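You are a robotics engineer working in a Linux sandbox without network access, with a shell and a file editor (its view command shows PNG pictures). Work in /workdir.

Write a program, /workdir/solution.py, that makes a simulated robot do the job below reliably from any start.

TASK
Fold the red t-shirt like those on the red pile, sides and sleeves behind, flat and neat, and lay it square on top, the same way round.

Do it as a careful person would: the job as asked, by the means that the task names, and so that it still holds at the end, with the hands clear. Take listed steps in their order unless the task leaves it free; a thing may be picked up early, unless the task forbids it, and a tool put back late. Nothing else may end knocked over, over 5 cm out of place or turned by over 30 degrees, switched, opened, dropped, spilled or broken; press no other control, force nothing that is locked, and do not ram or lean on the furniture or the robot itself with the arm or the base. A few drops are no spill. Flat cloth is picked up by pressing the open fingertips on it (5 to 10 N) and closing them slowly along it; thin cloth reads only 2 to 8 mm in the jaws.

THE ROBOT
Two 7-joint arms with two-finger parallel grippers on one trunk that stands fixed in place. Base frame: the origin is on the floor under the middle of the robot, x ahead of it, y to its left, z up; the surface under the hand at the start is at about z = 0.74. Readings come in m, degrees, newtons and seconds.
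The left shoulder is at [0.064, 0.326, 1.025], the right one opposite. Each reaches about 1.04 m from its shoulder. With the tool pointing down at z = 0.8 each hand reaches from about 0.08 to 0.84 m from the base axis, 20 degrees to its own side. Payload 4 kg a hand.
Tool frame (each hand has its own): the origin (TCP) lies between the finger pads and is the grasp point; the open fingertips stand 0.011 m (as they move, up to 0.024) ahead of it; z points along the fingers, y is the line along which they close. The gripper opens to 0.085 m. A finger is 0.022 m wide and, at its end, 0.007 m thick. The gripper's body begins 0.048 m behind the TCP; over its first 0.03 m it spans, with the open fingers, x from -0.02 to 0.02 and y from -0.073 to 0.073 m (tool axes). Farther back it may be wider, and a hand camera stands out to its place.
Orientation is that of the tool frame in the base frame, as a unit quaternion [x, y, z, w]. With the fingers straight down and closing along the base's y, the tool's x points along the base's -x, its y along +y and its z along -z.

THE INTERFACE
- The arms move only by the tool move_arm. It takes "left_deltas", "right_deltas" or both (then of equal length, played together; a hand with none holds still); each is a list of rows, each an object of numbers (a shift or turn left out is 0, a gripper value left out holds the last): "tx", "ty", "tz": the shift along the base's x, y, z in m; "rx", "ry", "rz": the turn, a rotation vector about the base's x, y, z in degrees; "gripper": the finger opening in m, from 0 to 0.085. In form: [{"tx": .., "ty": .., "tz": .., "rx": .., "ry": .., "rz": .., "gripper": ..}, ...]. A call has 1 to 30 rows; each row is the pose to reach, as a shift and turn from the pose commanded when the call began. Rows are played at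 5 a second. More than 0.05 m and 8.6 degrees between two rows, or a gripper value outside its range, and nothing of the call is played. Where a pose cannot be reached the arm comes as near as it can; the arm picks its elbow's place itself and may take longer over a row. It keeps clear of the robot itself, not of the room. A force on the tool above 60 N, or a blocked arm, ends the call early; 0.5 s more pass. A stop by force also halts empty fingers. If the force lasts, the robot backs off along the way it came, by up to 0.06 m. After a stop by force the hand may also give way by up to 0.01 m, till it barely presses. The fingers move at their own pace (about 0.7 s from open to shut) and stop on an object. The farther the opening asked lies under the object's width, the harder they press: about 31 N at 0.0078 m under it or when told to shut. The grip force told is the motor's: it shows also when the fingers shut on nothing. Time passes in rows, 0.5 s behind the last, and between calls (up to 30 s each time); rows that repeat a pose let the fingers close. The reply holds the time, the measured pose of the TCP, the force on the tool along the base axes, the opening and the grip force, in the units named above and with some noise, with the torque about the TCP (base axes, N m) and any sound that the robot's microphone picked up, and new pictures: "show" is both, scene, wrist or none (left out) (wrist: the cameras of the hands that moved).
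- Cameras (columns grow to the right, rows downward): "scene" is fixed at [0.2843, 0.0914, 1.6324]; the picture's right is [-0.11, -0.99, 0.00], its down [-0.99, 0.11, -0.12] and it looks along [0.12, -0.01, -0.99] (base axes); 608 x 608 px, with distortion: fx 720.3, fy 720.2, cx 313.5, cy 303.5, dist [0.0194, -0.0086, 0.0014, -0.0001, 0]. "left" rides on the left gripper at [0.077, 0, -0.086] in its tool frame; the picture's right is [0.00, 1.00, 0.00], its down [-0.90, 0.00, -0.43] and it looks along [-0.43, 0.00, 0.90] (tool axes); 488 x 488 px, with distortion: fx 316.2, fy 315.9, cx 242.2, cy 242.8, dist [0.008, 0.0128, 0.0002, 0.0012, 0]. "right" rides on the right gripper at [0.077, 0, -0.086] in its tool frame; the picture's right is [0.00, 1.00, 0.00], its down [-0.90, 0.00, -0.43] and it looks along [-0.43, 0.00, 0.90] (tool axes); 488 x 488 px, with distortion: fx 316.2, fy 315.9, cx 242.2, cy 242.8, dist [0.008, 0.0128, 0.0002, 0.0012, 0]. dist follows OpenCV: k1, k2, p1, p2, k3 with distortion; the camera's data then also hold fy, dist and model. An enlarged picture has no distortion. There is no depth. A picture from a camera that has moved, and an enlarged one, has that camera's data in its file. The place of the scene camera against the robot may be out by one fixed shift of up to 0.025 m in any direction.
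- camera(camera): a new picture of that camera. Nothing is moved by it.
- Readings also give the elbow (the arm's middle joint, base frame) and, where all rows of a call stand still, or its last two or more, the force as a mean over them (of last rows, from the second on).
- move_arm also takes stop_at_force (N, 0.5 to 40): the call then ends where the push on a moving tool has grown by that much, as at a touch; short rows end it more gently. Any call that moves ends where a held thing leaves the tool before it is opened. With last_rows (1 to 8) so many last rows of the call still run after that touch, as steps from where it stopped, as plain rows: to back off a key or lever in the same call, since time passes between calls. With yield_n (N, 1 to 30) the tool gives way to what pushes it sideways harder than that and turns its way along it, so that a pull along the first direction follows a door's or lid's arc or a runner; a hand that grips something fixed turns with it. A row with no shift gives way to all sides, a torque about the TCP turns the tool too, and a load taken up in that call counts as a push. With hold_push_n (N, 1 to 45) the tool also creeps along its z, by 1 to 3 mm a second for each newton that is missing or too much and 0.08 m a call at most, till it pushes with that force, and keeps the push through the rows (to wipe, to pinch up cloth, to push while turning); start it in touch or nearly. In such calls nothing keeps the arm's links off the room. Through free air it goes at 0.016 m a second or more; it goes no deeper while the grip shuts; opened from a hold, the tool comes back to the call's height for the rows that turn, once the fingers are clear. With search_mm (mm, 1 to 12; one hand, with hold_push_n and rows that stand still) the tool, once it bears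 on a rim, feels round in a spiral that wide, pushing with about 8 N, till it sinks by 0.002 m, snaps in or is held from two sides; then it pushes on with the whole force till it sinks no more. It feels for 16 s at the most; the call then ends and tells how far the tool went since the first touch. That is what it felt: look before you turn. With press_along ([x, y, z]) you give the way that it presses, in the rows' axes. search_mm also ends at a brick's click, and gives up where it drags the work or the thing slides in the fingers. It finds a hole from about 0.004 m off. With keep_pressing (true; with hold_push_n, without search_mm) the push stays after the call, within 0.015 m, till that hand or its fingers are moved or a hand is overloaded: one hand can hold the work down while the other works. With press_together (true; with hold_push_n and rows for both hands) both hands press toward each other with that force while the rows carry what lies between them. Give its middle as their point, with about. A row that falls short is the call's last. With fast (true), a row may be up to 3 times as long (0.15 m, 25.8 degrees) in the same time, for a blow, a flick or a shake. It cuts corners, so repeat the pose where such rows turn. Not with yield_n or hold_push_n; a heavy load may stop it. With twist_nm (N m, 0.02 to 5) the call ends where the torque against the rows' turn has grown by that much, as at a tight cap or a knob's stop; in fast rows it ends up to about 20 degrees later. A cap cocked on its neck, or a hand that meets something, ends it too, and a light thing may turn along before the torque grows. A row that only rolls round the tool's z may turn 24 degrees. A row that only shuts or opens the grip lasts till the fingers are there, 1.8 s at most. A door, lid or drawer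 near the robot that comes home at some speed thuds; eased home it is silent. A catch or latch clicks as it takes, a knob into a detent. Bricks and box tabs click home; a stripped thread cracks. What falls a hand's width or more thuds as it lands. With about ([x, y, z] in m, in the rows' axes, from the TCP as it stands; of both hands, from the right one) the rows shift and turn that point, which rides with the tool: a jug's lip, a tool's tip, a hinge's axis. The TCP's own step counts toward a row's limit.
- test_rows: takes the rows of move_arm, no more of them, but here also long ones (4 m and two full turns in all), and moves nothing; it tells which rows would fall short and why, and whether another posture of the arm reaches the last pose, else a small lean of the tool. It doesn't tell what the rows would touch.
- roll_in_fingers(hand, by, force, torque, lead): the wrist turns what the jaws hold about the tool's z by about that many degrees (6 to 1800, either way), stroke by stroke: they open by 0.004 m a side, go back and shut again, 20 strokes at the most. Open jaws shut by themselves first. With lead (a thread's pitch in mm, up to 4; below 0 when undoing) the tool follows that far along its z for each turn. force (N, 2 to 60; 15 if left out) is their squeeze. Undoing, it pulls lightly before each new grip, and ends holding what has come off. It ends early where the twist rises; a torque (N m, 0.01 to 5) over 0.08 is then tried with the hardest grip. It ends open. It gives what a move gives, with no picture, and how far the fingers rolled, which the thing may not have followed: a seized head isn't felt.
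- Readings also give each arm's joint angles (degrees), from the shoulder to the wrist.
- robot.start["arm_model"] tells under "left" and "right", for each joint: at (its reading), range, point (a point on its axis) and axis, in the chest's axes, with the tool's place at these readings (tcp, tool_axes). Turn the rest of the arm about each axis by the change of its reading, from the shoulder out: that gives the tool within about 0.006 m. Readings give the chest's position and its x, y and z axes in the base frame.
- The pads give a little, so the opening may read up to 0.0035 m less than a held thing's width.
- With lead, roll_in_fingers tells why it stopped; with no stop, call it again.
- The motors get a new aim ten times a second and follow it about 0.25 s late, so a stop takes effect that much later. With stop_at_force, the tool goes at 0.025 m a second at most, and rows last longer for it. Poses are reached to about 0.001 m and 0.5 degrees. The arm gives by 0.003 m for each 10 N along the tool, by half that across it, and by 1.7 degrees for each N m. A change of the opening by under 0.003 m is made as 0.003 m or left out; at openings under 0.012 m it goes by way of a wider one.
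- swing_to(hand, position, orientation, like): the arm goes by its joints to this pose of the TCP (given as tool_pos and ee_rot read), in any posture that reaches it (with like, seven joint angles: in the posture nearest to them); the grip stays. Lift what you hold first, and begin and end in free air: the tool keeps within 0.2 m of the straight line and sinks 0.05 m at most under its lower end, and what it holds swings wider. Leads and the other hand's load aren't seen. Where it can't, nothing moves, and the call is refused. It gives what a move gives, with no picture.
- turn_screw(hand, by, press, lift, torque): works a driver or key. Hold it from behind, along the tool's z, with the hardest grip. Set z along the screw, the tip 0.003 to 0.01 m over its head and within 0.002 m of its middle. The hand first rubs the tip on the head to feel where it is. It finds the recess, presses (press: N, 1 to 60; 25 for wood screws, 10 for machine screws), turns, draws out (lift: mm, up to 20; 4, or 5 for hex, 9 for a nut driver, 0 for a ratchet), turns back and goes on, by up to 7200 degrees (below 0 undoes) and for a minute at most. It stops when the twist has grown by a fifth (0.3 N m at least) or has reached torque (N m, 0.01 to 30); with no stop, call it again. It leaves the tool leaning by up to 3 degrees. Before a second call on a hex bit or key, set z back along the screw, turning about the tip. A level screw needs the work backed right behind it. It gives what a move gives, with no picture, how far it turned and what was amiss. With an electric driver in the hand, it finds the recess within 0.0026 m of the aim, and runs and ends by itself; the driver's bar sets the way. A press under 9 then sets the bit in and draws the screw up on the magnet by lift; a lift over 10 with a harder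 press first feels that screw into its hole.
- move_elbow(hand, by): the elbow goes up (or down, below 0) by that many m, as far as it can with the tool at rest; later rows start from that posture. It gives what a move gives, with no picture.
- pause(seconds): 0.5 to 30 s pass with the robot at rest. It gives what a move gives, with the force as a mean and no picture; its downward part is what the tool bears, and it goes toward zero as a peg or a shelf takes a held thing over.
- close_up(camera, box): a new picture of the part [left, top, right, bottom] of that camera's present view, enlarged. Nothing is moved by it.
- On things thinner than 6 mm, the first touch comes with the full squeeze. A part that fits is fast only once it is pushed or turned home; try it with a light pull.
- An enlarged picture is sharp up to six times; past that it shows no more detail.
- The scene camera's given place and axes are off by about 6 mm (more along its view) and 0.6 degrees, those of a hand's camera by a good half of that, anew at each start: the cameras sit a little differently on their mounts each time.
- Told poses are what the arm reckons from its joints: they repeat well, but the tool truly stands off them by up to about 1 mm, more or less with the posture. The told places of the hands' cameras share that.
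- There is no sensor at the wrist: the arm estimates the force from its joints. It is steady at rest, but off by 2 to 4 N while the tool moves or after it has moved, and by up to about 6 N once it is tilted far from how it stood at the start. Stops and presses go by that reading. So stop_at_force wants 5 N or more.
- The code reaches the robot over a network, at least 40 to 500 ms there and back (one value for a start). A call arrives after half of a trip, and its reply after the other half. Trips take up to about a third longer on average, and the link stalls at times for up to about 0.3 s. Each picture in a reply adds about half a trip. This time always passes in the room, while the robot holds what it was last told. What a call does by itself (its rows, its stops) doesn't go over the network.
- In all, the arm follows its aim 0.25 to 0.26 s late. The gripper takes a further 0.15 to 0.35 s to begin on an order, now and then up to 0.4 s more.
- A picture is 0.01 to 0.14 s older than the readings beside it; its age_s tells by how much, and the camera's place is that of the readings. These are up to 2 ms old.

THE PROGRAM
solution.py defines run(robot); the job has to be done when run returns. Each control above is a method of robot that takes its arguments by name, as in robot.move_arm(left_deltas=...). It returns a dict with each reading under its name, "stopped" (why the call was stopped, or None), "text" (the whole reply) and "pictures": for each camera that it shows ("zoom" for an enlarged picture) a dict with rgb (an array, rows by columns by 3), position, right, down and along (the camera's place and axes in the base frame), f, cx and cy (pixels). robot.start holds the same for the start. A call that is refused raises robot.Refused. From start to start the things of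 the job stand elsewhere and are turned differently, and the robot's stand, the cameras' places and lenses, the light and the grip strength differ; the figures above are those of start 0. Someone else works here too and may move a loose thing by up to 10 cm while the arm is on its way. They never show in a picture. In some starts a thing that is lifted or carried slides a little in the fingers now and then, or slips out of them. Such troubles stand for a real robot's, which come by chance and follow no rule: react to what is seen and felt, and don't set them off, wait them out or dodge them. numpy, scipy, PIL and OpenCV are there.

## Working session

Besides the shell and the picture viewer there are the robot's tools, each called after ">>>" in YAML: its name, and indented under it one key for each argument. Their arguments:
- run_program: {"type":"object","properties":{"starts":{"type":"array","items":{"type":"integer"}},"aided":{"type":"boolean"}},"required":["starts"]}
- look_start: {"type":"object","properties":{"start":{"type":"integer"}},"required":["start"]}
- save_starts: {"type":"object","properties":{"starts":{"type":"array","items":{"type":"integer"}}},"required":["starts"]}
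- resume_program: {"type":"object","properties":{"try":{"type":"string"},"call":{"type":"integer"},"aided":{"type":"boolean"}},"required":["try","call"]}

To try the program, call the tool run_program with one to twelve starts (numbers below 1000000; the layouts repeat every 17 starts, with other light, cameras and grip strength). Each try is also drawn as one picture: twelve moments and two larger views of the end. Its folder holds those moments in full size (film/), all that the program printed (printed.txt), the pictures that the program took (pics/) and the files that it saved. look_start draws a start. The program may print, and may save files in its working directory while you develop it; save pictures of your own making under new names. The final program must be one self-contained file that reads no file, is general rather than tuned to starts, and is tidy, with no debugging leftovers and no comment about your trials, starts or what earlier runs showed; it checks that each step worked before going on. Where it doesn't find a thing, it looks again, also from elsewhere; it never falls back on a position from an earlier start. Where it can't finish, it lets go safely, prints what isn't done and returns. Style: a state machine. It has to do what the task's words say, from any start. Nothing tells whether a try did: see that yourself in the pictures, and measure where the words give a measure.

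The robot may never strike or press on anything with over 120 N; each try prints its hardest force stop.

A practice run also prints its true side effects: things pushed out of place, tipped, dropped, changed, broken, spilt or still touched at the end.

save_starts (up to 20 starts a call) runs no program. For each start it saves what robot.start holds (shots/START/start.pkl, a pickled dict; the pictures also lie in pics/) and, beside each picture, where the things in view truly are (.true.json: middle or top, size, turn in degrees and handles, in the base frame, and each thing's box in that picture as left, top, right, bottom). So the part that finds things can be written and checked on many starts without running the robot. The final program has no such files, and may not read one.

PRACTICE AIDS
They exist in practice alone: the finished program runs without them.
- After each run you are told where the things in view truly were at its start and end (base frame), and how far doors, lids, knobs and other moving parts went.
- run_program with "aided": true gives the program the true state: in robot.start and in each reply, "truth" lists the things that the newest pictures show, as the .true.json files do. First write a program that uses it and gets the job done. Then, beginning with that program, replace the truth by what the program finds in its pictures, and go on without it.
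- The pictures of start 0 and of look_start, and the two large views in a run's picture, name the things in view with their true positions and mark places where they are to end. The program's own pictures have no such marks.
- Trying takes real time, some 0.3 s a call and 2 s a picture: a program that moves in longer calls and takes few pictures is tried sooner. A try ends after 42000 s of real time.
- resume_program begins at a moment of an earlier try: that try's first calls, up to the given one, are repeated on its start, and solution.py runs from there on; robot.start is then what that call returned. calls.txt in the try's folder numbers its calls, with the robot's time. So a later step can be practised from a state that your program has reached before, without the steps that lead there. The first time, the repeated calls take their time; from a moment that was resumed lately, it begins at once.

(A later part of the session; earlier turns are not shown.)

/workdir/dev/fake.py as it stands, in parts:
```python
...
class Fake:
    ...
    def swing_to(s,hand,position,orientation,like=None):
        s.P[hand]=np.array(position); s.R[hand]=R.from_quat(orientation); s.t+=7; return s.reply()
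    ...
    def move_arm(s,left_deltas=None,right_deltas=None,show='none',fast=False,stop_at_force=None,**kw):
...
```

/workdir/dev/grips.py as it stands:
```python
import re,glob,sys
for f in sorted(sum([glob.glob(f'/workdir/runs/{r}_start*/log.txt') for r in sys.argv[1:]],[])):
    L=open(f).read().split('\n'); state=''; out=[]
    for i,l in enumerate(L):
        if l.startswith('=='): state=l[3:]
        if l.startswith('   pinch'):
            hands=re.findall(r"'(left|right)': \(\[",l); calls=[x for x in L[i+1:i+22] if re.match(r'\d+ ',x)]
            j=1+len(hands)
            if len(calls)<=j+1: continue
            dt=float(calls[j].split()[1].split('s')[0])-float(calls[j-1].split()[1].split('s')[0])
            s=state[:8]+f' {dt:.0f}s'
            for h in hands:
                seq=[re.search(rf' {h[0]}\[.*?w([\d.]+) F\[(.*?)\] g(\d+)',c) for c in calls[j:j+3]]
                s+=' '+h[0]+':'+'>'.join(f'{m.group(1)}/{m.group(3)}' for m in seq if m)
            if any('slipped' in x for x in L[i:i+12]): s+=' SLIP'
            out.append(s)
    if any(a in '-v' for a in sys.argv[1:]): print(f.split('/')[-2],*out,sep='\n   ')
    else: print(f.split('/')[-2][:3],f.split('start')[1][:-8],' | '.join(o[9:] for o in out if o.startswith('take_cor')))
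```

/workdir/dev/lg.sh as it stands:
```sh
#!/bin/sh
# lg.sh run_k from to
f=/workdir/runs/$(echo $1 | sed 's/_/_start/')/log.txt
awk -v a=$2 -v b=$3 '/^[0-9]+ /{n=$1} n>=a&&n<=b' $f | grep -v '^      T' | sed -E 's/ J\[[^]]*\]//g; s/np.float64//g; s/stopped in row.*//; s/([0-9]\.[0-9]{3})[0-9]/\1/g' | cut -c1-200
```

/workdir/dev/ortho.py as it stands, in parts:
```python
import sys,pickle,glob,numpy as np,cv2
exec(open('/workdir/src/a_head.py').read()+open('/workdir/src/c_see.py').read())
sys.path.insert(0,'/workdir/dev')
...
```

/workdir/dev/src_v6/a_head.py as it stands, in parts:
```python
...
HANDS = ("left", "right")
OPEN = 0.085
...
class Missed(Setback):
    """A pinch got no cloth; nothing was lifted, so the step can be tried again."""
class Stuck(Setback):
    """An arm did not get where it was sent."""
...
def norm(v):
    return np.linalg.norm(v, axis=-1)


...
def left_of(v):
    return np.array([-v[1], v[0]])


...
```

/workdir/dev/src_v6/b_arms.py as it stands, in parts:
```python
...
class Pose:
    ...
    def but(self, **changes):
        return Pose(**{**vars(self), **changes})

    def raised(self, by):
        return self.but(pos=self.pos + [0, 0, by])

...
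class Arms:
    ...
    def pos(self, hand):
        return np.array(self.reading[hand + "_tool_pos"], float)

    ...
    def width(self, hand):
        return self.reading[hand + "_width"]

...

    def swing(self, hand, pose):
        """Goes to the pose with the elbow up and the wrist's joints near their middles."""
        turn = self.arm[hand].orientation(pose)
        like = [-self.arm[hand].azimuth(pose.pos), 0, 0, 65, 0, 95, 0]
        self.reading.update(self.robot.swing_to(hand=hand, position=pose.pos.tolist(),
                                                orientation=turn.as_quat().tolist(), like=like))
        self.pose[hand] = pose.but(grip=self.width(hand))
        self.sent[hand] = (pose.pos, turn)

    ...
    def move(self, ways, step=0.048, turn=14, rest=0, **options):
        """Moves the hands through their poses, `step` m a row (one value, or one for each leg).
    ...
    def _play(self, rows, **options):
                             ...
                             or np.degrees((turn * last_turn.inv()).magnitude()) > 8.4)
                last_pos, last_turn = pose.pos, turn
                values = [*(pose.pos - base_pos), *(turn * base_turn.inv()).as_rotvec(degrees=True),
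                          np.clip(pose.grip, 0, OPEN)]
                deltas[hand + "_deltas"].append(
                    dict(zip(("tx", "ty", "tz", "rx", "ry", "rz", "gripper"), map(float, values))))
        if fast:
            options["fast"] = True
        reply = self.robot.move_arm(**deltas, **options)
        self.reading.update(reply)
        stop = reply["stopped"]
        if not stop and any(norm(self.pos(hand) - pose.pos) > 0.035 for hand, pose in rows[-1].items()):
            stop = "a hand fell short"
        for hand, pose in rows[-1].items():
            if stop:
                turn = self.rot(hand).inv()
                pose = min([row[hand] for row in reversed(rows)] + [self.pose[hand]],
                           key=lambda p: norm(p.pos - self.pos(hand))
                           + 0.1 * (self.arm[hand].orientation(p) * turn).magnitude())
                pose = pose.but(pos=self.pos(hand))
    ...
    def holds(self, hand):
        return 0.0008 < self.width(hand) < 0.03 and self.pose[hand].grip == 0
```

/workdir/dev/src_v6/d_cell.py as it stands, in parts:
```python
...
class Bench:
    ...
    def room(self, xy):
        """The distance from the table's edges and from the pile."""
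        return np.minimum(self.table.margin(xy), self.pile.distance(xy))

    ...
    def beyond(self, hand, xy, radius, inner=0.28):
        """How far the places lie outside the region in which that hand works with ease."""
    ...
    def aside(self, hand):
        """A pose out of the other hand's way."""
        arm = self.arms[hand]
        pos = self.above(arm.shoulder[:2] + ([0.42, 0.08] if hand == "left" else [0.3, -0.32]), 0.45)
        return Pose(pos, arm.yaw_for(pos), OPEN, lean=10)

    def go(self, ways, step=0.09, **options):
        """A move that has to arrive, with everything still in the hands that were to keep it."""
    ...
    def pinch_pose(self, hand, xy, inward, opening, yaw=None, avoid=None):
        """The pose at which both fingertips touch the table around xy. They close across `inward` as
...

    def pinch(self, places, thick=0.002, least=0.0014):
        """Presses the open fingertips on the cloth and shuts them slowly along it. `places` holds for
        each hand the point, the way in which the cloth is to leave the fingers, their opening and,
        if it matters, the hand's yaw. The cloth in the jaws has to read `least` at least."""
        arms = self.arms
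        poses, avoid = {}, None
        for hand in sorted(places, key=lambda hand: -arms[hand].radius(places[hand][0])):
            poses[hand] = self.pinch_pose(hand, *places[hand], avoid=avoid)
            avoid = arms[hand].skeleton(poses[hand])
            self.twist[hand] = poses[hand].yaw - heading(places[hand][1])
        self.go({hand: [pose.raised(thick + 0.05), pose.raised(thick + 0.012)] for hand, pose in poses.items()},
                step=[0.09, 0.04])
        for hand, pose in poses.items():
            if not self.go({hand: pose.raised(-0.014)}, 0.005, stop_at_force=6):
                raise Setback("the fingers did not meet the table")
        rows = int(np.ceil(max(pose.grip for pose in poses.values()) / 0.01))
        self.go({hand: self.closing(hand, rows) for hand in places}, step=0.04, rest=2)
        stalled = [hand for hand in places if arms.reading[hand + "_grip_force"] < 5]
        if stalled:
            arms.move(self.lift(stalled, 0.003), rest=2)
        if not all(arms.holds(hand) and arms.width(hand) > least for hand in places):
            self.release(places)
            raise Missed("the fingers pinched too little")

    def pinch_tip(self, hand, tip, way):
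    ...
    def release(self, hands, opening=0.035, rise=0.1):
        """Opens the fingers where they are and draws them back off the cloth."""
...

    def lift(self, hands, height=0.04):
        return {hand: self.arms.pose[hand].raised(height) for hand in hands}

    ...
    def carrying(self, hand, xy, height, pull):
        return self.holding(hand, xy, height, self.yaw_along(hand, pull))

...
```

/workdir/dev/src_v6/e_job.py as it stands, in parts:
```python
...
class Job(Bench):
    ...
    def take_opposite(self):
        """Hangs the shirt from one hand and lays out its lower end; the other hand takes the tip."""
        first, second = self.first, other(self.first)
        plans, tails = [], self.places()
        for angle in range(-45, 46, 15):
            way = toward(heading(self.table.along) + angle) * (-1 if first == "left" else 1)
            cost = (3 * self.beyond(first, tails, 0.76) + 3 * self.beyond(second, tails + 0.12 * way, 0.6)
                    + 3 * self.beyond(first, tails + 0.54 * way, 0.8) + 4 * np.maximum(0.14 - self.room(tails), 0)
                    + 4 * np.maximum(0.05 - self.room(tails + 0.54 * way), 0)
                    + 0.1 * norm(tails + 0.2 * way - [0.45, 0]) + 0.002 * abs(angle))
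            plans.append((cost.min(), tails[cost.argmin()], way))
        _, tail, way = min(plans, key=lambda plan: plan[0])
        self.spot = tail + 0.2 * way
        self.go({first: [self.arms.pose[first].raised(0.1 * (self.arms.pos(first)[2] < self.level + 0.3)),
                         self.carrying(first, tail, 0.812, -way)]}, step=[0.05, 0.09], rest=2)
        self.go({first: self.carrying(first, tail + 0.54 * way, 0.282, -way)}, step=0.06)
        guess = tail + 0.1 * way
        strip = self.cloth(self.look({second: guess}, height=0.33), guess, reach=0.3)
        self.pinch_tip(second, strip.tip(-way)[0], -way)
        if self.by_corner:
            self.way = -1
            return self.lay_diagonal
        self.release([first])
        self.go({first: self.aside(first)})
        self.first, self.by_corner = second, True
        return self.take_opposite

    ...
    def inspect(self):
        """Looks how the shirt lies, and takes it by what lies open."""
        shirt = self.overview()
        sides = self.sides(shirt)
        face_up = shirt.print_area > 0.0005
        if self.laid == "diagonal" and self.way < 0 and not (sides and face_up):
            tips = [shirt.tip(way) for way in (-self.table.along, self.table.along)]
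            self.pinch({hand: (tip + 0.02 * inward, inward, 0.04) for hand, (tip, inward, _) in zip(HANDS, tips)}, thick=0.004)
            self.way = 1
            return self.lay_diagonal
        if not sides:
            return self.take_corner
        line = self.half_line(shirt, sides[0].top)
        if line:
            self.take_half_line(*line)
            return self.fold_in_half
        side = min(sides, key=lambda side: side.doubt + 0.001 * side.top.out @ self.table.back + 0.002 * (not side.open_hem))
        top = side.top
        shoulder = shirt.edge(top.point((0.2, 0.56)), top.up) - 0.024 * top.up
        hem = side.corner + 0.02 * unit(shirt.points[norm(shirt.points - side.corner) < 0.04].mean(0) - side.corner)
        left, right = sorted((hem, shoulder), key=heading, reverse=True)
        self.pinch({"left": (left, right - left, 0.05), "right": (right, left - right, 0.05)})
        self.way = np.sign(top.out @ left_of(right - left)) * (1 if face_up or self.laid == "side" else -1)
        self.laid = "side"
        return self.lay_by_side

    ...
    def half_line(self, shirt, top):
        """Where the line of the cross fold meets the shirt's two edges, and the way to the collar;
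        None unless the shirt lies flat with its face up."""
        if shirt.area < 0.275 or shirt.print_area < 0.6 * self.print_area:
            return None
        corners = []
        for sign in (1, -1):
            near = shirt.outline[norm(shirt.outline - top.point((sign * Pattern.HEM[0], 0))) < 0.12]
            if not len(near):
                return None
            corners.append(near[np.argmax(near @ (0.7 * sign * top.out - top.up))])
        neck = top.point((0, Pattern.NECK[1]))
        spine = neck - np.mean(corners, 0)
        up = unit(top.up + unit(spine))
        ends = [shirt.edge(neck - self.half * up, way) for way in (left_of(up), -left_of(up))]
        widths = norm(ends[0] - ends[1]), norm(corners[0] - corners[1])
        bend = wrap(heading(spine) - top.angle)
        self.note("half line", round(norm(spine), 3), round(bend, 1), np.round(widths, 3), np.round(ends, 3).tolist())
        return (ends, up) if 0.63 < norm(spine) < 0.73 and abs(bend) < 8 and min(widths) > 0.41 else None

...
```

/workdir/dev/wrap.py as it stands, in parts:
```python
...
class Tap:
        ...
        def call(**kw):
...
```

View /tmp/c.png

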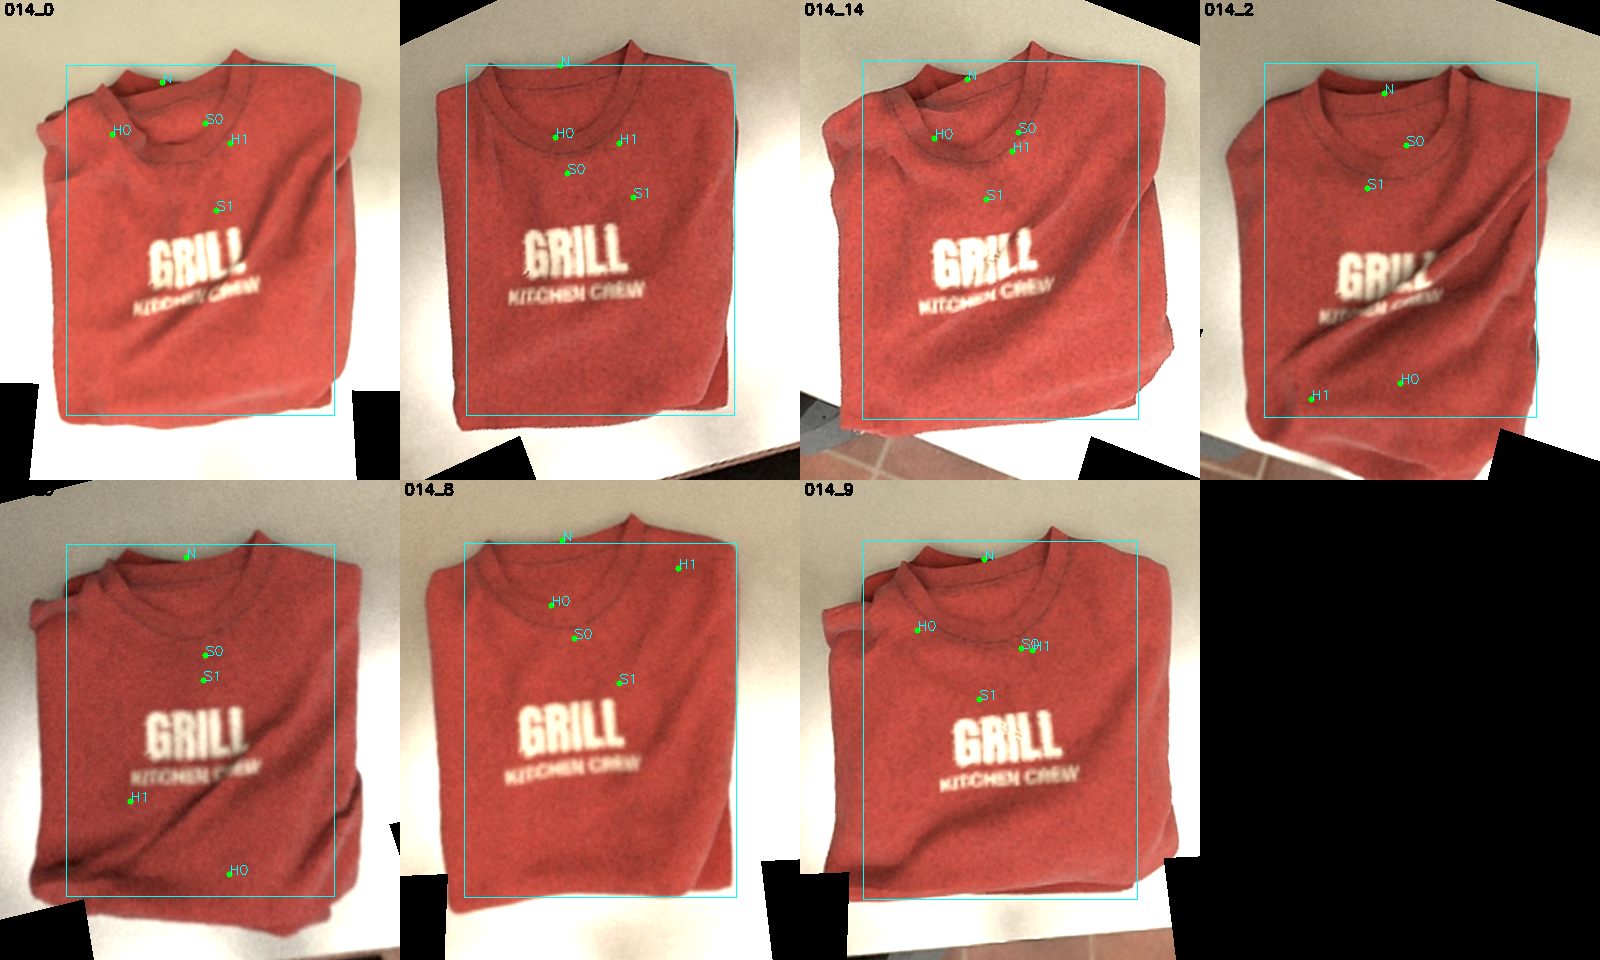

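```bash
cd /workdir; sh dev/lg.sh 016_4 6 14; head -16 runs/016_start4/calls.txt | cut -c1-150; python3 dev/grips.py 016 | head -30; cat runs/016_start4/printed.txt
```

```text
6 21.8s/60 move2 l[0.479,0.410,1.189] w85.2 F[0.6,-2.2,0.2] g0 r[0.490,-0.731,1.190] w85.2 F[-0.2,-0.8,-0.4] g0 
table [0.199 0.296] 0.5 0.776 pile [ 0.491 -0.731] -97.6 0.271 0.353 print 0.007 len 1.47
== make_room
== take_corner
7 25.0s/68 move6 l[0.365,-0.266,1.161] w85.2 F[-0.7,-1.4,0.0] g0 r[0.360,-0.650,1.188] w85.2 F[-2.1,-2.0,-0.3] g0 
   pinch {'left': ([0.281, -0.323], -8)} {'thick': 0.008}
8 27.7s/101 move6 l[0.280,-0.324,0.782] w31.6 F[0.3,-1.0,0.8] g0 
9 29.5s/176 move7F l[0.281,-0.324,0.766] w31.6 F[-0.1,-0.1,3.1] g0 
10 37.3s/652 move8 l[0.281,-0.323,0.767] w6.4 F[0.2,-1.0,4.7] g3 
11 38.4s/723 move3 l[0.281,-0.324,0.767] w6.4 F[-0.4,-0.4,3.8] g2 
== take_opposite
12 39.8s/802 move13 l[0.310,-0.316,0.985] w0.0 F[0.6,-1.0,-1.3] g17 
SETBACK the cloth slipped out of the left hand
13 41.7s/847 move6 l[0.309,-0.311,1.084] w34.8 F[-0.3,-1.6,-1.5] g0 r[0.36,-0.650,1.189] w35.6 F[-1.7,1.3,-0.9] g0 
== inspect
14 44.5s/856 move5 l[0.597,0.107,1.221] w85.2 F[0.0,-0.8,0.6] g0 r[0.619,-0.300,1.219] w85.2 F[-1.8,-0.6,-0.9] g0 
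1 7.4 s swing_to
2 15.8 s swing_to
3 16.7 s move_arm
4 18.6 s move_arm
5 20.4 s move_arm
6 21.8 s move_arm
7 25.0 s move_arm
8 27.7 s move_arm
9 29.5 s move_arm
10 37.3 s move_arm
11 38.4 s move_arm
12 39.8 s move_arm
13 41.7 s move_arm
14 44.5 s move_arm
15 47.0 s move_arm
16 50.0 s move_arm
016 1 8s l:7.1/4>6.8/3>0.0/15 SLIP | 3s l:3.7/23>3.7/24>3.7/23
016 10 4s l:2.9/27>2.3/26>2.3/27
016 11 3s l:2.8/25>2.5/25>2.5/25
016 12 4s l:2.7/29>2.3/29>2.3/29
016 16 3s l:2.4/34>2.4/35>2.4/34
016 2 4s l:3.2/26>3.2/26>2.8/24
016 3 3s l:2.6/39>2.3/38>2.3/38 | 3s l:2.6/33>2.3/32>2.3/32
016 4 8s l:6.4/3>6.4/2>0.0/17 SLIP | 3s l:3.6/21>3.6/21>3.6/21
016 5 3s l:3.2/22>2.7/22>2.7/22
016 7 12s l:8.1/2>3.1/21>2.8/19
016 8 8s l:2.5/39>2.5/40>2.5/40
016 9 8s l:2.9/24>2.4/24>2.4/24
setback in take_opposite the cloth slipped out of the left hand
too late lay_by_side
```

```bash
cd /workdir; cp solution.py dev/solution_keep.py; cat > solution.py <<'E'
def run(robot):
    def show(tag,r): print(tag, round(r['time_s'],1), r['left_width'], r['left_grip_force'], r['left_contact_force'], r['left_tool_pos'][2], r.get('stopped'))
    show('start',robot.start)
    def m(tag,gs):
        r=robot.move_arm(left_deltas=[{'gripper':g,'tz':0.0003*(k%2)} for k,g in enumerate(gs)]); show(tag,r); return r
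    for tag,gs in (('3mm',[0.003]*3),('shut',[0]*3),('8.5',[0.0095]*3),('shut',[0]*4),('13',[0.013]*3),('shut',[0]*4)):
        r=m(tag,gs)
        if tag=='shut' and r['left_grip_force']>15: break
    r=robot.move_arm(left_deltas=[{'tz':0.04*k} for k in range(1,5)]); show('lift',r)
E
```

```text
(no output)
```

>>> resume_program:
  try: "016_start4"
  call: 10
  aided: true

```text
start 4: the program ran to its end; ended at 43 s after 3 calls; force stops 0; side effects: st tee is still touched; picture: runs/017_start4/film.png
truly, at the start (base frame, m): red t-shirt middle [0.413, -0.352, 0.781], its own corners (two of the hem, then the upper outer ends) [[0.275, -0.313, 0.742], [0.412, -0.333, 0.741], [0.33, -0.433, 0.743], [0.34, -0.276, 0.741]], the middle of its top edge [0.554, -0.356, 0.749], 13% lying open; folded red t-shirt middle [0.491, -0.733, 0.769], turned -97.0 degrees; folded red t-shirt middle [0.494, -0.744, 0.749], turned -100.0 degrees
truly, at the end (base frame, m): red t-shirt middle [0.404, -0.349, 0.786], its own corners (two of the hem, then the upper outer ends) [[0.273, -0.321, 0.902], [0.397, -0.329, 0.741], [0.329, -0.436, 0.742], [0.337, -0.268, 0.741]], the middle of its top edge [0.554, -0.356, 0.75], 13% lying open; folded red t-shirt middle [0.491, -0.733, 0.769], turned -97.0 degrees
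start 37.3 0.0064 3.1 [0.2, -1.0, 4.7] 0.7672 None
3mm 39.5 0.0044 5.7 [0.2, -1.1, 4.5] 0.7673 None
shut 41.1 0.0032 21.0 [0.1, -1.0, 4.2] 0.7671 None
lift 42.6 0.0032 21.0 [0.5, -0.8, 0.6] 0.9251 None
```

```bash
cd /workdir; cp dev/solution_keep.py solution.py; cat dev/grips.py; python3 dev/grips.py 016 -v | cut -c1-420
```

```text
import re,glob,sys
for f in sorted(sum([glob.glob(f'/workdir/runs/{r}_start*/log.txt') for r in sys.argv[1:]],[])):
    L=open(f).read().split('\n'); state=''; out=[]
    for i,l in enumerate(L):
        if l.startswith('=='): state=l[3:]
        if l.startswith('   pinch'):
            hands=re.findall(r"'(left|right)': \(\[",l); calls=[x for x in L[i+1:i+22] if re.match(r'\d+ ',x)]
            j=1+len(hands)
            if len(calls)<=j+1: continue
            dt=float(calls[j].split()[1].split('s')[0])-float(calls[j-1].split()[1].split('s')[0])
            s=state[:8]+f' {dt:.0f}s'
            for h in hands:
                seq=[re.search(rf' {h[0]}\[.*?w([\d.]+) F\[(.*?)\] g(\d+)',c) for c in calls[j:j+3]]
                s+=' '+h[0]+':'+'>'.join(f'{m.group(1)}/{m.group(3)}' for m in seq if m)
            if any('slipped' in x for x in L[i:i+12]): s+=' SLIP'
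            out.append(s)
    if any(a in '-v' for a in sys.argv[1:]): print(f.split('/')[-2],*out,sep='\n   ')
    else: print(f.split('/')[-2][:3],f.split('start')[1][:-8],' | '.join(o[9:] for o in out if o.startswith('take_cor')))
016_start1
   take_cor 8s l:7.1/4>6.8/3>0.0/15 SLIP
   take_cor 3s l:3.7/23>3.7/24>3.7/23
   take_opp 4s r:4.0/17
   take_opp 4s l:4.3/19>4.3/20>4.3/19
016_start10
   take_cor 4s l:2.9/27>2.3/26>2.3/27
   take_opp 8s r:7.9/3>7.9/3>4.9/25
   inspect 4s l:3.2/27>2.9/26>2.9/27 r:3.6/27>3.6/27>3.6/27
   inspect 4s l:3.2/27>2.9/27>2.9/27 r:4.9/27>4.3/27>3.6/26
   take_sid 9s l:7.6/20>7.2/19>7.2/18 r:7.6/9>6.8/7>6.8/7
016_start11
   take_cor 3s l:2.8/25>2.5/25>2.5/25
   take_opp 4s r:3.6/29>3.6/30>3.6/30
   inspect 9s l:3.9/8>3.6/8>3.6/8 r:3.6/22>3.1/21>3.1/20
   inspect 5s l:4.5/30>3.9/30>3.9/30 r:3.6/30>3.6/30>3.6/30
   take_sid 13s l:7.3/19>6.7/18>6.7/18 r:6.7/10>6.4/9>6.4/8
016_start12
   take_cor 4s l:2.7/29>2.3/29>2.3/29
   take_opp 4s r:4.0/31>3.6/31>3.6/30
   inspect 4s l:3.2/31>3.2/31>3.2/31 r:3.2/31>3.2/31>3.2/31
016_start16
   take_cor 3s l:2.4/34>2.4/35>2.4/34
   take_opp 12s r:3.6/13>3.6/13>3.6/12
   inspect 13s l:3.2/12>3.2/13>3.2/12 r:2.7/25>2.7/25>2.7/26
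   inspect 5s l:3.6/22>3.2/36>3.2/35 r:4.0/22>3.6/35>3.6/36
   take_sid 13s l:8.4/28>8.0/27 r:5.6/4>5.6/4>5.6/4
016_start2
   take_cor 4s l:3.2/26>3.2/26>2.8/24
   take_opp 4s r:3.7/31>3.7/30>3.7/30
   inspect 9s l:3.7/9>3.7/9>3.7/10 r:3.7/22>3.7/22>3.7/22
   inspect 13s l:7.1/6>3.7/36>3.7/35 r:3.7/36>3.7/36>3.2/36
   take_sid 9s l:8.7/8>8.5/6>8.5/5 r:6.9/6>4.4/36>4.4/36
016_start3
   take_cor 3s l:2.6/39>2.3/38>2.3/38
   take_opp 4s r:4.3/39>4.0/39>4.0/39
   inspect 12s l:3.6/13>3.6/12>3.6/11 r:4.0/14>4.0/14>4.0/14
   take_cor 3s l:2.6/33>2.3/32>2.3/32
   take_opp 4s r:3.6/39
016_start4
   take_cor 8s l:6.4/3>6.4/2>0.0/17 SLIP
   take_cor 3s l:3.6/21>3.6/21>3.6/21
   take_opp 3s r:4.0/17
   take_opp 4s l:4.0/21>3.6/21>3.6/21
   inspect 8s l:6.4/11 r:8.5/2>4.0/17
016_start5
   take_cor 3s l:3.2/22>2.7/22>2.7/22
   take_opp 4s r:4.1/29>3.5/29>3.5/29
   inspect 5s l:4.3/29>4.3/29>4.3/28 r:2.7/28>2.7/29>2.7/29
   inspect 4s l:4.1/29>3.5/28>3.5/29 r:4.1/29>3.5/29>3.5/29
   inspect 4s l:3.5/29>3.2/29>3.2/29 r:5.1/18>4.3/29>4.3/29
   take_sid 9s l:6.7/23>6.7/22>6.7/22 r:6.7/12>6.5/11>6.5/11
016_start7
   take_cor 12s l:8.1/2>3.1/21>2.8/19
   take_opp 4s r:5.3/27>5.3/26>4.7/27
   inspect 4s l:3.7/27>3.7/27>3.7/27 r:5.3/18>5.3/18>4.7/18
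016_start8
   take_cor 8s l:2.5/39>2.5/40>2.5/40
   take_opp 8s r:6.5/5>4.3/39>4.3/40
   inspect 9s l:3.2/40>3.2/40>3.2/40 r:4.0/13>3.6/13>3.6/13
   inspect 9s l:3.6/40>3.2/40>3.2/40 r:4.0/26>4.0/25>4.0/25
   take_sid 10s l:6.8/29>6.5/28>6.5/28 r:6.5/16>6.5/15>6.5/15
016_start9
   take_cor 8s l:2.9/24>2.4/24>2.4/24
   take_opp 4s r:4.0/29>3.5/29>3.5/29
   inspect 9s l:3.2/8>2.9/7>2.9/7 r:3.2/29>3.2/29>3.2/29
   inspect 13s l:8.0/4>8.0/3>2.9/22 r:3.5/29>3.2/28
   take_sid 9s l:6.4/23>35.2/0 r:4.5/4>4.5/4>35.5/0
   take_sid 10s l:10.9/28>10.4/26>9.9/26 r:6.1/6>3.5/28>3.5/29
```

```bash
cd /workdir; python3 - <<'E'
import re
def sub(path,old,new,count=1):
    s=open(path).read(); assert s.count(old)>=1,(path,old); assert count!=1 or s.count(old)==1,(path,old,s.count(old)); open(path,'w').write(s.replace(old,new))
A,B,C,D,J=['src/'+n for n in('a_head.py','b_arms.py','c_see.py','d_cell.py','e_job.py')]
# refusals become setbacks
sub(B,'''    def swing(self, hand, pose):
''','''    def call(self, control, **arguments):
        try:
            reply = control(**arguments)
        except self.robot.Refused as refusal:
            raise Stuck(str(refusal)) from refusal
        self.reading.update(reply)
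        return reply["stopped"]

    def swing(self, hand, pose):
''')
sub(B,'''        self.reading.update(self.robot.swing_to(hand=hand, position=pose.pos.tolist(),
                                                orientation=turn.as_quat().tolist(), like=like))
''','''        self.call(self.robot.swing_to, hand=hand, position=pose.pos.tolist(), orientation=turn.as_quat().tolist(), like=like)
''')
sub(B,'''        reply = self.robot.move_arm(**deltas, **options)
        self.reading.update(reply)
        stop = reply["stopped"]
''','''        stop = self.call(self.robot.move_arm, **deltas, **options)
''')
# re-latch
sub(D,'''        stalled = [hand for hand in places if arms.reading[hand + "_grip_force"] < 5]
        if stalled:
            arms.move(self.lift(stalled, 0.003), rest=2)
        if not all(arms.holds(hand) and arms.width(hand) > least for hand in places):
            self.release(places)
            raise Missed("the fingers pinched too little")
''','''        for rise in (0, 0.003):
            self.tighten([hand for hand in places if arms.reading[hand + "_grip_force"] < 7], rise)
        if not all(arms.holds(hand) and arms.width(hand) > (least or {}).get(hand, 0.0014) for hand in places):
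            self.release(places)
            raise Missed("the fingers pinched too little")

    def tighten(self, hands, rise):
        """Fingers that have stopped on a soft bunch of cloth take hold anew."""
        for grips in ({hand: max(self.arms.width(hand) - 0.0034, 0.001) for hand in hands}, dict.fromkeys(hands, 0)):
            if grips:
                self.arms.move({hand: [self.arms.pose[hand].raised(rise / 2 + 0.0003 * (k % 2)).but(grip=grip) for k in range(3)]
                                for hand, grip in grips.items()})
''')
sub(D,'''thick=0.002, least=0.0014):''','''thick=0.002, least=None):''')
sub(D,'''The cloth in the jaws has to read `least` at least."""''','''`least` holds the readings that the cloth in the jaws must have."""''')
sub(D,'''    def lift(self, hands, height=0.04):
''','''    def put_down(self):
        """Lowers what the hands hold, and lets go."""
        holding = [hand for hand in HANDS if self.arms.holds(hand)]
        if holding:
            self.arms.move({hand: self.arms.pose[hand].raised(min(self.level + 0.14 - self.arms.pos(hand)[2], 0))
                            for hand in holding})
        self.release(HANDS)

    def pat(self, places, along):
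        """Presses the right hand's open fingertips on these places of the pile."""
        away = []
        for xy in places:
            pose = self.pinch_pose("right", xy, left_of(along), OPEN)
            self.go({"right": away + [pose.raised(0.12), pose.raised(0.08)], "left": self.aside("left")}, step=0.06)
            self.go({"right": pose.raised(0.042)}, 0.005, stop_at_force=6)
            away = [pose.raised(0.12)]
        self.go({"right": away})

    def lift(self, hands, height=0.04):
''')
# run-up
sub(J,'''            cost = (3 * self.beyond(first, tails, 0.76) + 3 * self.beyond(second, tails + 0.12 * way, 0.6)
                    + 3 * self.beyond(first, tails + 0.54 * way, 0.8) + 4 * np.maximum(0.14 - self.room(tails), 0)
                    + 4 * np.maximum(0.05 - self.room(tails + 0.54 * way), 0)
                    + 0.1 * norm(tails + 0.2 * way - [0.45, 0]) + 0.002 * abs(angle))
''','''            start, end = tails - 0.16 * way, tails + 0.54 * way
            cost = (3 * (self.beyond(first, start, 0.81) + self.beyond(first, end, 0.8) + self.beyond(second, tails + 0.12 * way, 0.6))
                    + 4 * sum(np.maximum(gap - self.room(xy), 0) for xy, gap in ((start, 0.06), (tails, 0.14), (end, 0.05)))
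                    + 0.1 * norm(tails + 0.2 * way - [0.45, 0]) + 0.002 * abs(angle))
''')
sub(J,'''        self.go({first: [self.arms.pose[first].raised(0.1 * (self.arms.pos(first)[2] < self.level + 0.3)),
                         self.carrying(first, tail, 0.812, -way)]}, step=[0.05, 0.09], rest=2)
        self.go({first: self.carrying(first, tail + 0.54 * way, 0.282, -way)}, step=0.06)
''','''        hanging, *trailing = (self.carrying(first, tail + run * way, height, -way)
                              for run, height in ((-0.16, 0.812), (-0.06, 0.78), (0.16, 0.68), (0.54, 0.3)))
        self.go({first: [self.arms.pose[first].raised(0.1 * (self.arms.pos(first)[2] < self.level + 0.3)), hanging],
                 second: self.aside(second)}, step=[0.05, 0.09], rest=2)
        self.go({first: trailing}, step=[0.04, 0.05, 0.06])
''')
sub(J,'''self.way < 0 and not (sides and face_up):''','''self.way < 0 and not face_up:''')
sub(J,'''min(widths) > 0.41''','''min(widths) > 0.39''')
E
cat dev/layouts.py dev/fake.py; sed -n 1,59p dev/cfg_dry.py
```

```text
import sys,pickle,glob
exec(open('/workdir/solution.py').read())
class R: start=pickle.load(open('/workdir/shots/0/start.pkl','rb'))
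def job_for(k):
    j=Job(R); configure(j,k)
    w=[l for r in('010','008','009') for f in glob.glob(f'/workdir/runs/{r}_start{k}/log.txt') for l in open(f) if l.startswith('table')][0].replace('[',' ').replace(']',' ').split()
    j.table=Table(np.array([float(w[1]),float(w[2])]),toward(float(w[3])),float(w[4]),1.5); j.pile=Packet([float(w[6]),float(w[7])],toward(float(w[8])+90),float(w[9]),float(w[10]))
    j.home=j.berth=j.pile; j.print_area=0.0072; j.note=print
    return j
"""crude stand-in robot: PBD sheet without self-collision, painter's renderer"""
import numpy as np, cv2, pickle, sys, os
from scipy.spatial.transform import Rotation as R
from scipy import sparse
from matplotlib_free import inside
class Refused(Exception): pass
LAY={3:((0.21,0.6),0,(0.536,-0.39,-96),(0.41,0.039)),0:((0.206,0.695),0,(0.555,-0.39,-90),(0.426,0.16)),1:((0.36,0.748),0,(0.704,-0.206,-108),(0.609,0.198)),2:((0.258,0.25),0,(0.589,-0.77,-73),(0.509,-0.376)),4:((0.207,0.30),0,(0.491,-0.733,-97),(0.413,-0.352)),5:((0.212,0.70),0,(0.488,-0.279,-97),(0.486,0.143)),7:((0.255,1.05),0,(0.525,-0.012,-68),(0.56,0.465)),9:((0.254,0.555),0,(0.52,-0.54,-96),(0.499,-0.104)),10:((0.358,0.448),0,(0.685,-0.65,-70),(0.592,-0.201)),11:((0.21,0.697),0,(0.488,-0.253,-106),(0.451,0.17)),13:((0.21,0.41),0,(0.497,-0.558,-96),(0.424,-0.223)),14:((0.306,0.495),0,(0.575,-0.49,-68),(0.59,-0.126)),15:((0.784,0.141),-45,(0.26,-0.743,-122),(0.516,-0.534))}
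HALF=np.array([(0,0),(0.23,0),(0.23,0.41),(0.26,0.395),(0.345,0.52),(0.21,0.625),(0.072,0.68),(0,0.667)])
if os.path.exists('/workdir/dev/half.npy'): HALF=np.load('/workdir/dev/half.npy')
class Fake:
    Refused=Refused
    def __init__(s,k):
        st=pickle.load(open('/workdir/shots/0/start.pkl','rb')); s.start=st; s.t=0
        c,a,s.pile,heap=LAY[k]; s.c=np.array(c); a=np.radians(a); s.b=np.array([np.cos(a),np.sin(a)]); s.a=np.array([s.b[1],-s.b[0]])
        s.P={h:np.array(st[h+'_tool_pos']) for h in('left','right')}; s.R={h:R.from_quat(st[h+'_ee_rot']) for h in s.P}; s.G={h:0.085 for h in s.P}; s.held={h:None for h in s.P}
        from scipy.spatial import Delaunay
        poly=np.vstack([HALF,(HALF*[-1,1])[-2:0:-1]]); pts=[]
        for p,q in zip(poly,np.roll(poly,-1,0)):
            n=max(1,int(round(np.linalg.norm(q-p)/0.035))); pts+=[p+(q-p)*i/n for i in range(n)]
        g=np.array([(x+0.0175*(j%2),y) for j,y in enumerate(np.arange(0.03,0.8,0.03)) for x in np.arange(-0.525,0.5,0.035)])
        U=np.vstack([pts,g[inside(poly,g)>0.018]]); T=Delaunay(U).simplices; s.T=T[inside(poly,U[T].mean(1))>0.002]; s.U=U
        E=np.unique(np.sort(np.vstack([s.T[:,[0,1]],s.T[:,[1,2]],s.T[:,[0,2]]]),1),axis=0); s.L=np.linalg.norm(U[E[:,0]]-U[E[:,1]],axis=1)
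        n=len(U); s.A=sparse.csr_matrix((np.r_[np.ones(len(E)),-np.ones(len(E))],(np.r_[np.arange(len(E)),np.arange(len(E))],np.r_[E[:,0],E[:,1]])),(len(E),n)); s.K=(s.A.T@s.A).toarray(); s.inv={}
        r=U-[0,0.5]; d=np.linalg.norm(r,axis=1); th=np.arctan2(r[:,1],r[:,0])
        s.X=np.c_[heap[0]+0.1-d*0.35+0.02*np.sin(d*30),heap[1]+0.2*d*np.sin(3*th),0.745+0.12*d*(1+np.cos(3*th))*.5]; d=np.linalg.norm(U-[0.23*(1 if k%2 else -1),0],axis=1); s.X=np.c_[heap[0]-0.13+0.3*d+0.01*np.sin(40*d),heap[1]+0.13*np.minimum(d*3,1)*np.sin(9*U[:,0]+7*U[:,1]),0.745+0.02*d*(1+np.cos(20*U[:,0]))]; s.V=s.X*0; s.layer=np.zeros(n); s.awake=0; s.clock=0
    def flat(s,c,ang):
        a=np.radians(ang); up=np.array([np.cos(a),np.sin(a)]); out=np.array([up[1],-up[0]])
        s.X=np.c_[c+s.U[:,:1]*out+(s.U[:,1:]-0.34)*up,np.full(len(s.U),0.742)]; s.V=s.X*0; s.layer[:]=0; s.awake=0
    def floor(s,X):
        o=X[:,:2]-s.c; on=(o@s.b>0)&(o@s.a>0)&(X[:,2]>0.70); p=s.pilelocal(X[:,:2]); onp=(np.abs(p[:,0])<0.186)&(np.abs(p[:,1])<0.143)
        return np.where(onp,0.781,np.where(on,0.742,0.0))
    def pilelocal(s,xy):
        a=np.radians(s.pile[2]+90); u=np.array([np.cos(a),np.sin(a)]); o=xy-s.pile[:2]; return np.stack([o@u,o@[-u[1],u[0]]],-1)
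    def step(s,dt):
        pins={}
        for h,v in s.held.items():
            if v is not None:
                for i,o in zip(*v): pins[i]=s.P[h]+s.R[h].apply([0,0,0.02])+o
        s.awake=1.0 if pins else s.awake-dt
        if s.awake<=0: return
        key=tuple(sorted(pins)); m=0.004; w=np.zeros(len(s.X)); w[list(key)]=50
        if key not in s.inv: s.inv={key:np.linalg.inv(s.K+np.diag(m+w))}
        tgt=s.X*0
        for i,p in pins.items(): tgt[i]=p
        s.V*=0.9; s.V[:,2]-=9.8*dt; Y=s.X+s.V*dt; X=Y.copy(); fl=s.floor(s.X); lam=X*0
        for it in range(14):
            D=s.A@X; D*=(s.L/np.maximum(np.linalg.norm(D,axis=1),1e-9))[:,None]
            X=s.inv[key]@(s.A.T@D+m*(Y+lam)+w[:,None]*tgt)
            n=np.maximum(lam[:,2]+(fl-X[:,2]),0); t=lam[:,:2]-(X-s.X)[:,:2]; tn=np.linalg.norm(t,axis=1); lam=np.c_[t*np.minimum(1,0.6*n/np.maximum(tn,1e-9))[:,None],n]
        X[:,2]=np.maximum(X[:,2],fl); s.V=(X-s.X)/dt; s.X=X; s.clock+=dt; s.layer[X[:,2]>fl+0.015]=s.clock
    def reply(s,show=(),stopped=None):
        r={'time_s':s.t,'stopped':stopped,'text':'','pictures':{h:s.render(h) for h in show}}
        for h in s.P: r.update({h+'_tool_pos':s.P[h].tolist(),h+'_ee_rot':s.R[h].as_quat().tolist(),h+'_width':max(s.G[h],0.007 if s.held[h] else 0),h+'_contact_force':[0,0,0],h+'_grip_force':0,h+'_joint angles':[0]*7})
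        return r
    def render(s,h):
        p=dict(position=s.P[h]+s.R[h].apply([0.077,0,-0.086]),right=s.R[h].apply([0,1,0]),down=s.R[h].apply([-0.903,0,-0.43]),along=s.R[h].apply([-0.43,0,0.903]),f=316.,cx=243.,cy=243.)
        u,v=np.meshgrid((np.arange(488)-243)/316,(np.arange(488)-243)/316); d=p['along']+u[...,None]*p['right']+v[...,None]*p['down']
        def hit(z): return (p['position']+d*((z-p['position'][2])/np.minimum(d[...,2:],-1e-3)))[...,:2]
        im=np.zeros((488,488,3),np.uint8)+np.uint8([90,62,55]); o=hit(0.74)-s.c; im[(o@s.b>0)&(o@s.a>0)&(o@s.a<1.5)]=(170,165,150); im[(o@s.b>0.78)]=(215,215,215)
        for z in(0.75,0.765,0.779):
            q=s.pilelocal(hit(z)); im[(np.abs(q[...,0])<0.172)&(np.abs(q[...,1])<0.136)&(q[...,0]<np.interp(np.abs(q[...,1]),[0,0.072,0.136],[0.158,0.172,0.145]))]=(140,58,50)
        im[(np.abs(q[...,0]+0.02)<0.03)&(np.abs(q[...,1])<0.06)]=(200,190,170)
        o=s.X-p['position']; z=o@p['along']; uv=np.c_[o@p['right'],o@p['down']]/np.maximum(z,1e-3)[:,None]*316+243
        N=np.cross(s.X[s.T[:,1]]-s.X[s.T[:,0]],s.X[s.T[:,2]]-s.X[s.T[:,0]]); C=s.U[s.T].mean(1)
        for i in np.argsort(s.layer[s.T].mean(1)+s.X[s.T,2].mean(1)):
            t=s.T[i]
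            if z[t].min()<0.03: continue
            front=N[i]@o[t[0]]<0; pr=front and abs(C[i,0])<0.06 and abs(C[i,1]-0.475)<0.03
            cv2.fillConvexPoly(im,np.round(uv[t]*8).astype(np.int32),(200,190,170) if pr else (140,58,50),shift=3)
        p['rgb']=im; return p
    def swing_to(s,hand,position,orientation,like=None):
        s.P[hand]=np.array(position); s.R[hand]=R.from_quat(orientation); s.t+=7; return s.reply()
    def camera(s,camera): return s.reply([camera])
    def pause(s,seconds):
        for i in range(int(seconds*50)): s.step(0.02)
        s.t+=seconds; return s.reply()
    def move_arm(s,left_deltas=None,right_deltas=None,show='none',fast=False,stop_at_force=None,**kw):
        D={h:d for h,d in(('left',left_deltas),('right',right_deltas)) if d}; assert len({len(d) for d in D.values()})==1; n=len(next(iter(D.values()))); assert n<=30
        W={h:[(s.P[h],s.R[h],s.G[h])]+[(s.P[h]+[r['tx'],r['ty'],r['tz']],R.from_rotvec([r['rx'],r['ry'],r['rz']],degrees=True)*s.R[h],r['gripper']) for r in d] for h,d in D.items()}
        for h,w in W.items():
            for a,b in zip(w,w[1:]):
                if np.linalg.norm(a[0]-b[0])>(0.15 if fast else 0.05) or np.degrees((a[1]*b[1].inv()).magnitude())>(25.8 if fast else 8.6): raise Refused('row too long')
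                sh=np.array([0.06,0.33 if h=='left' else -0.33,1.025])
                if np.linalg.norm(b[0]-b[1].apply([0,0,0.31])-sh)>0.733: print('   OUT OF REACH',h,b[0].round(2))
        stop=None
        for k in range(n):
            for i in range(1,11):
                for h,w in W.items(): s.P[h]=w[k][0]+(w[k+1][0]-w[k][0])*i/10; s.R[h]=w[k+1][1]
                s.step(0.02)
                if stop_at_force:
                    for h in W:
                        z=s.R[h].apply([0,0,1]); tip=s.P[h]+z*(np.sqrt(0.0578**2-(s.G[h]/2-0.0054)**2)-0.0333)
                        if tip[2]-0.011*np.hypot(*z[:2])<s.floor(tip[None])[0]: stop='push'
                    if all(s.held.values()) and np.linalg.norm(s.P['left']-s.P['right'])>np.linalg.norm(s.U[s.held['left'][0][0]]-s.U[s.held['right'][0][0]]): stop='push'
                if stop: break
            s.t+=0.2
            if stop: break
            if np.linalg.norm(s.P['left']-s.P['right'])<0.16: print('   HANDS CLOSE',s.P['left'].round(2),s.P['right'].round(2))
            for h,w in W.items():
                g=w[k+1][2]
                if g==0 and s.G[h]>0:
                    tip=s.P[h]+s.R[h].apply([0,0,0.02]); d=np.linalg.norm((s.X-tip)[:,:2],axis=1)+(np.abs(s.X[:,2]-tip[2])>0.08); i=np.argsort(d)[:1]; i=i[d[i]<0.03]
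                    if len(i): s.held[h]=(list(i),[np.zeros(3)])
                if g>0.01: s.held[h]=None
                s.G[h]=g
        for i in range(30): s.step(0.02)
        s.t+=0.7
        return s.reply(list(D) if show in('wrist','both') else (),stop)
if __name__=='__main__':
    src=open('/workdir/solution.py').read()
    for k in map(int,sys.argv[1:]):
        d=f'/tmp/fake_start{k}'; os.system(f'rm -rf {d}; mkdir {d}'); os.chdir(d); g={}; exec(compile(src,'/workdir/solution.py','exec'),g); f=Fake(k)
        if os.environ.get('FLAT'):
            old=g['Job'].take_corner
            def take_corner(job,f=f):
                lane,_=job.plan_lane(1,0.62,0.53,0.85); job.spot=lane.point(0,-0.2); f.flat(job.spot,g['heading'](lane.along)); return job.inspect
            g['Job'].take_corner=take_corner
            g['Job'].sides=lambda job,shirt:[s for s in g['find_sides'](shirt) if s.doubt<0.02]
        g['run'](f); print(k,'done',round(f.t))
def dry(job,tap):
    arms=job.arms
    def attempt(name,f):
        tap.log('==',name)
        try: f()
        except Setback as e:
            tap.log('SETBACK',e); print(name,e)
            for h in HANDS: arms.swing(h,job.aside(h))
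    heap=job.spot.copy(); level=job.level
    def hover(places,thick=0,least=0):
        poses={}; avoid=None
        for hand in sorted(places,key=lambda h:-arms[h].radius(places[h][0])):
            pose=job.pinch_pose(hand,*places[hand],avoid=avoid); avoid=arms[hand].skeleton(pose)
            job.twist[hand]=pose.yaw-heading(places[hand][1]); poses[hand]=pose.raised(0.07).but(grip=0.02)
            tap.log('   hover',hand,round(wrap(job.twist[hand],180)),pose.tilt.round())
        job.go(poses)
    job.pinch=hover
    lane,_=job.plan_lane(1,0.62,0.6,0.85)
    def side():
        job.overview_=None
        c=lane.point(0,-0.35); w=lane.along*np.cos(0.7)-lane.back*np.sin(0.7)*-1
        job.look({'left':c-0.2*lane.along,'right':c+0.2*lane.along},0.48)
        l,r=c-0.3*lane.along,c+0.3*lane.along
        hover({'left':(l,r-l,0.05),'right':(r,l-r,0.05)})
        job.level=level+0.05
        try: job.hang_and_lay(1,0.62,0.6)
        finally: job.level=level
    attempt('side',side)
    c=lane.point(0,-0.19); job.spot=c
    def views():
        for back in (0.16,-0.16):
            m=job.spot+back*job.table.back; job.look({'left':m-0.2*job.table.along,'right':m+0.2*job.table.along},0.48)
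        arms.settle()
    def half():
        views()
        b=toward(heading(lane.back)+3)
        job.take_half_line([c+0.228*b,c-0.228*b],-left_of(b))
        job.level=level+0.07
        try: job.fold_in_half()
        finally: job.level=level
    attempt('half',half)
    goal=job.working_place()
    tap.log('piece',job.piece.corner.round(3),round(heading(job.piece.back)),'work',goal.centre.round(3))
    real=job.pile
    def zlay():
        p=job.piece; job.pile=goal; views()
        class S:
            def edge(s,line,way): return line+(0.15 if way@p.back>0 else 0.185)*way
        job.measure_half=lambda:(S(),Packet(p.point(0,0.17),p.back,0.278,0.368))
        job.take_side_line()
        job.level=level+0.02
        try: job.lay_on_pile()
        finally: job.level=level
    attempt('zlay',zlay)
    job.pile=real
    def back():
        job.track_pile(job.pile_mark); job.slide_pile(job.home.centre,job.pile_mark,25)
    attempt('back',back)
SPECIAL={'take_corner':dry}; FILM=False
```

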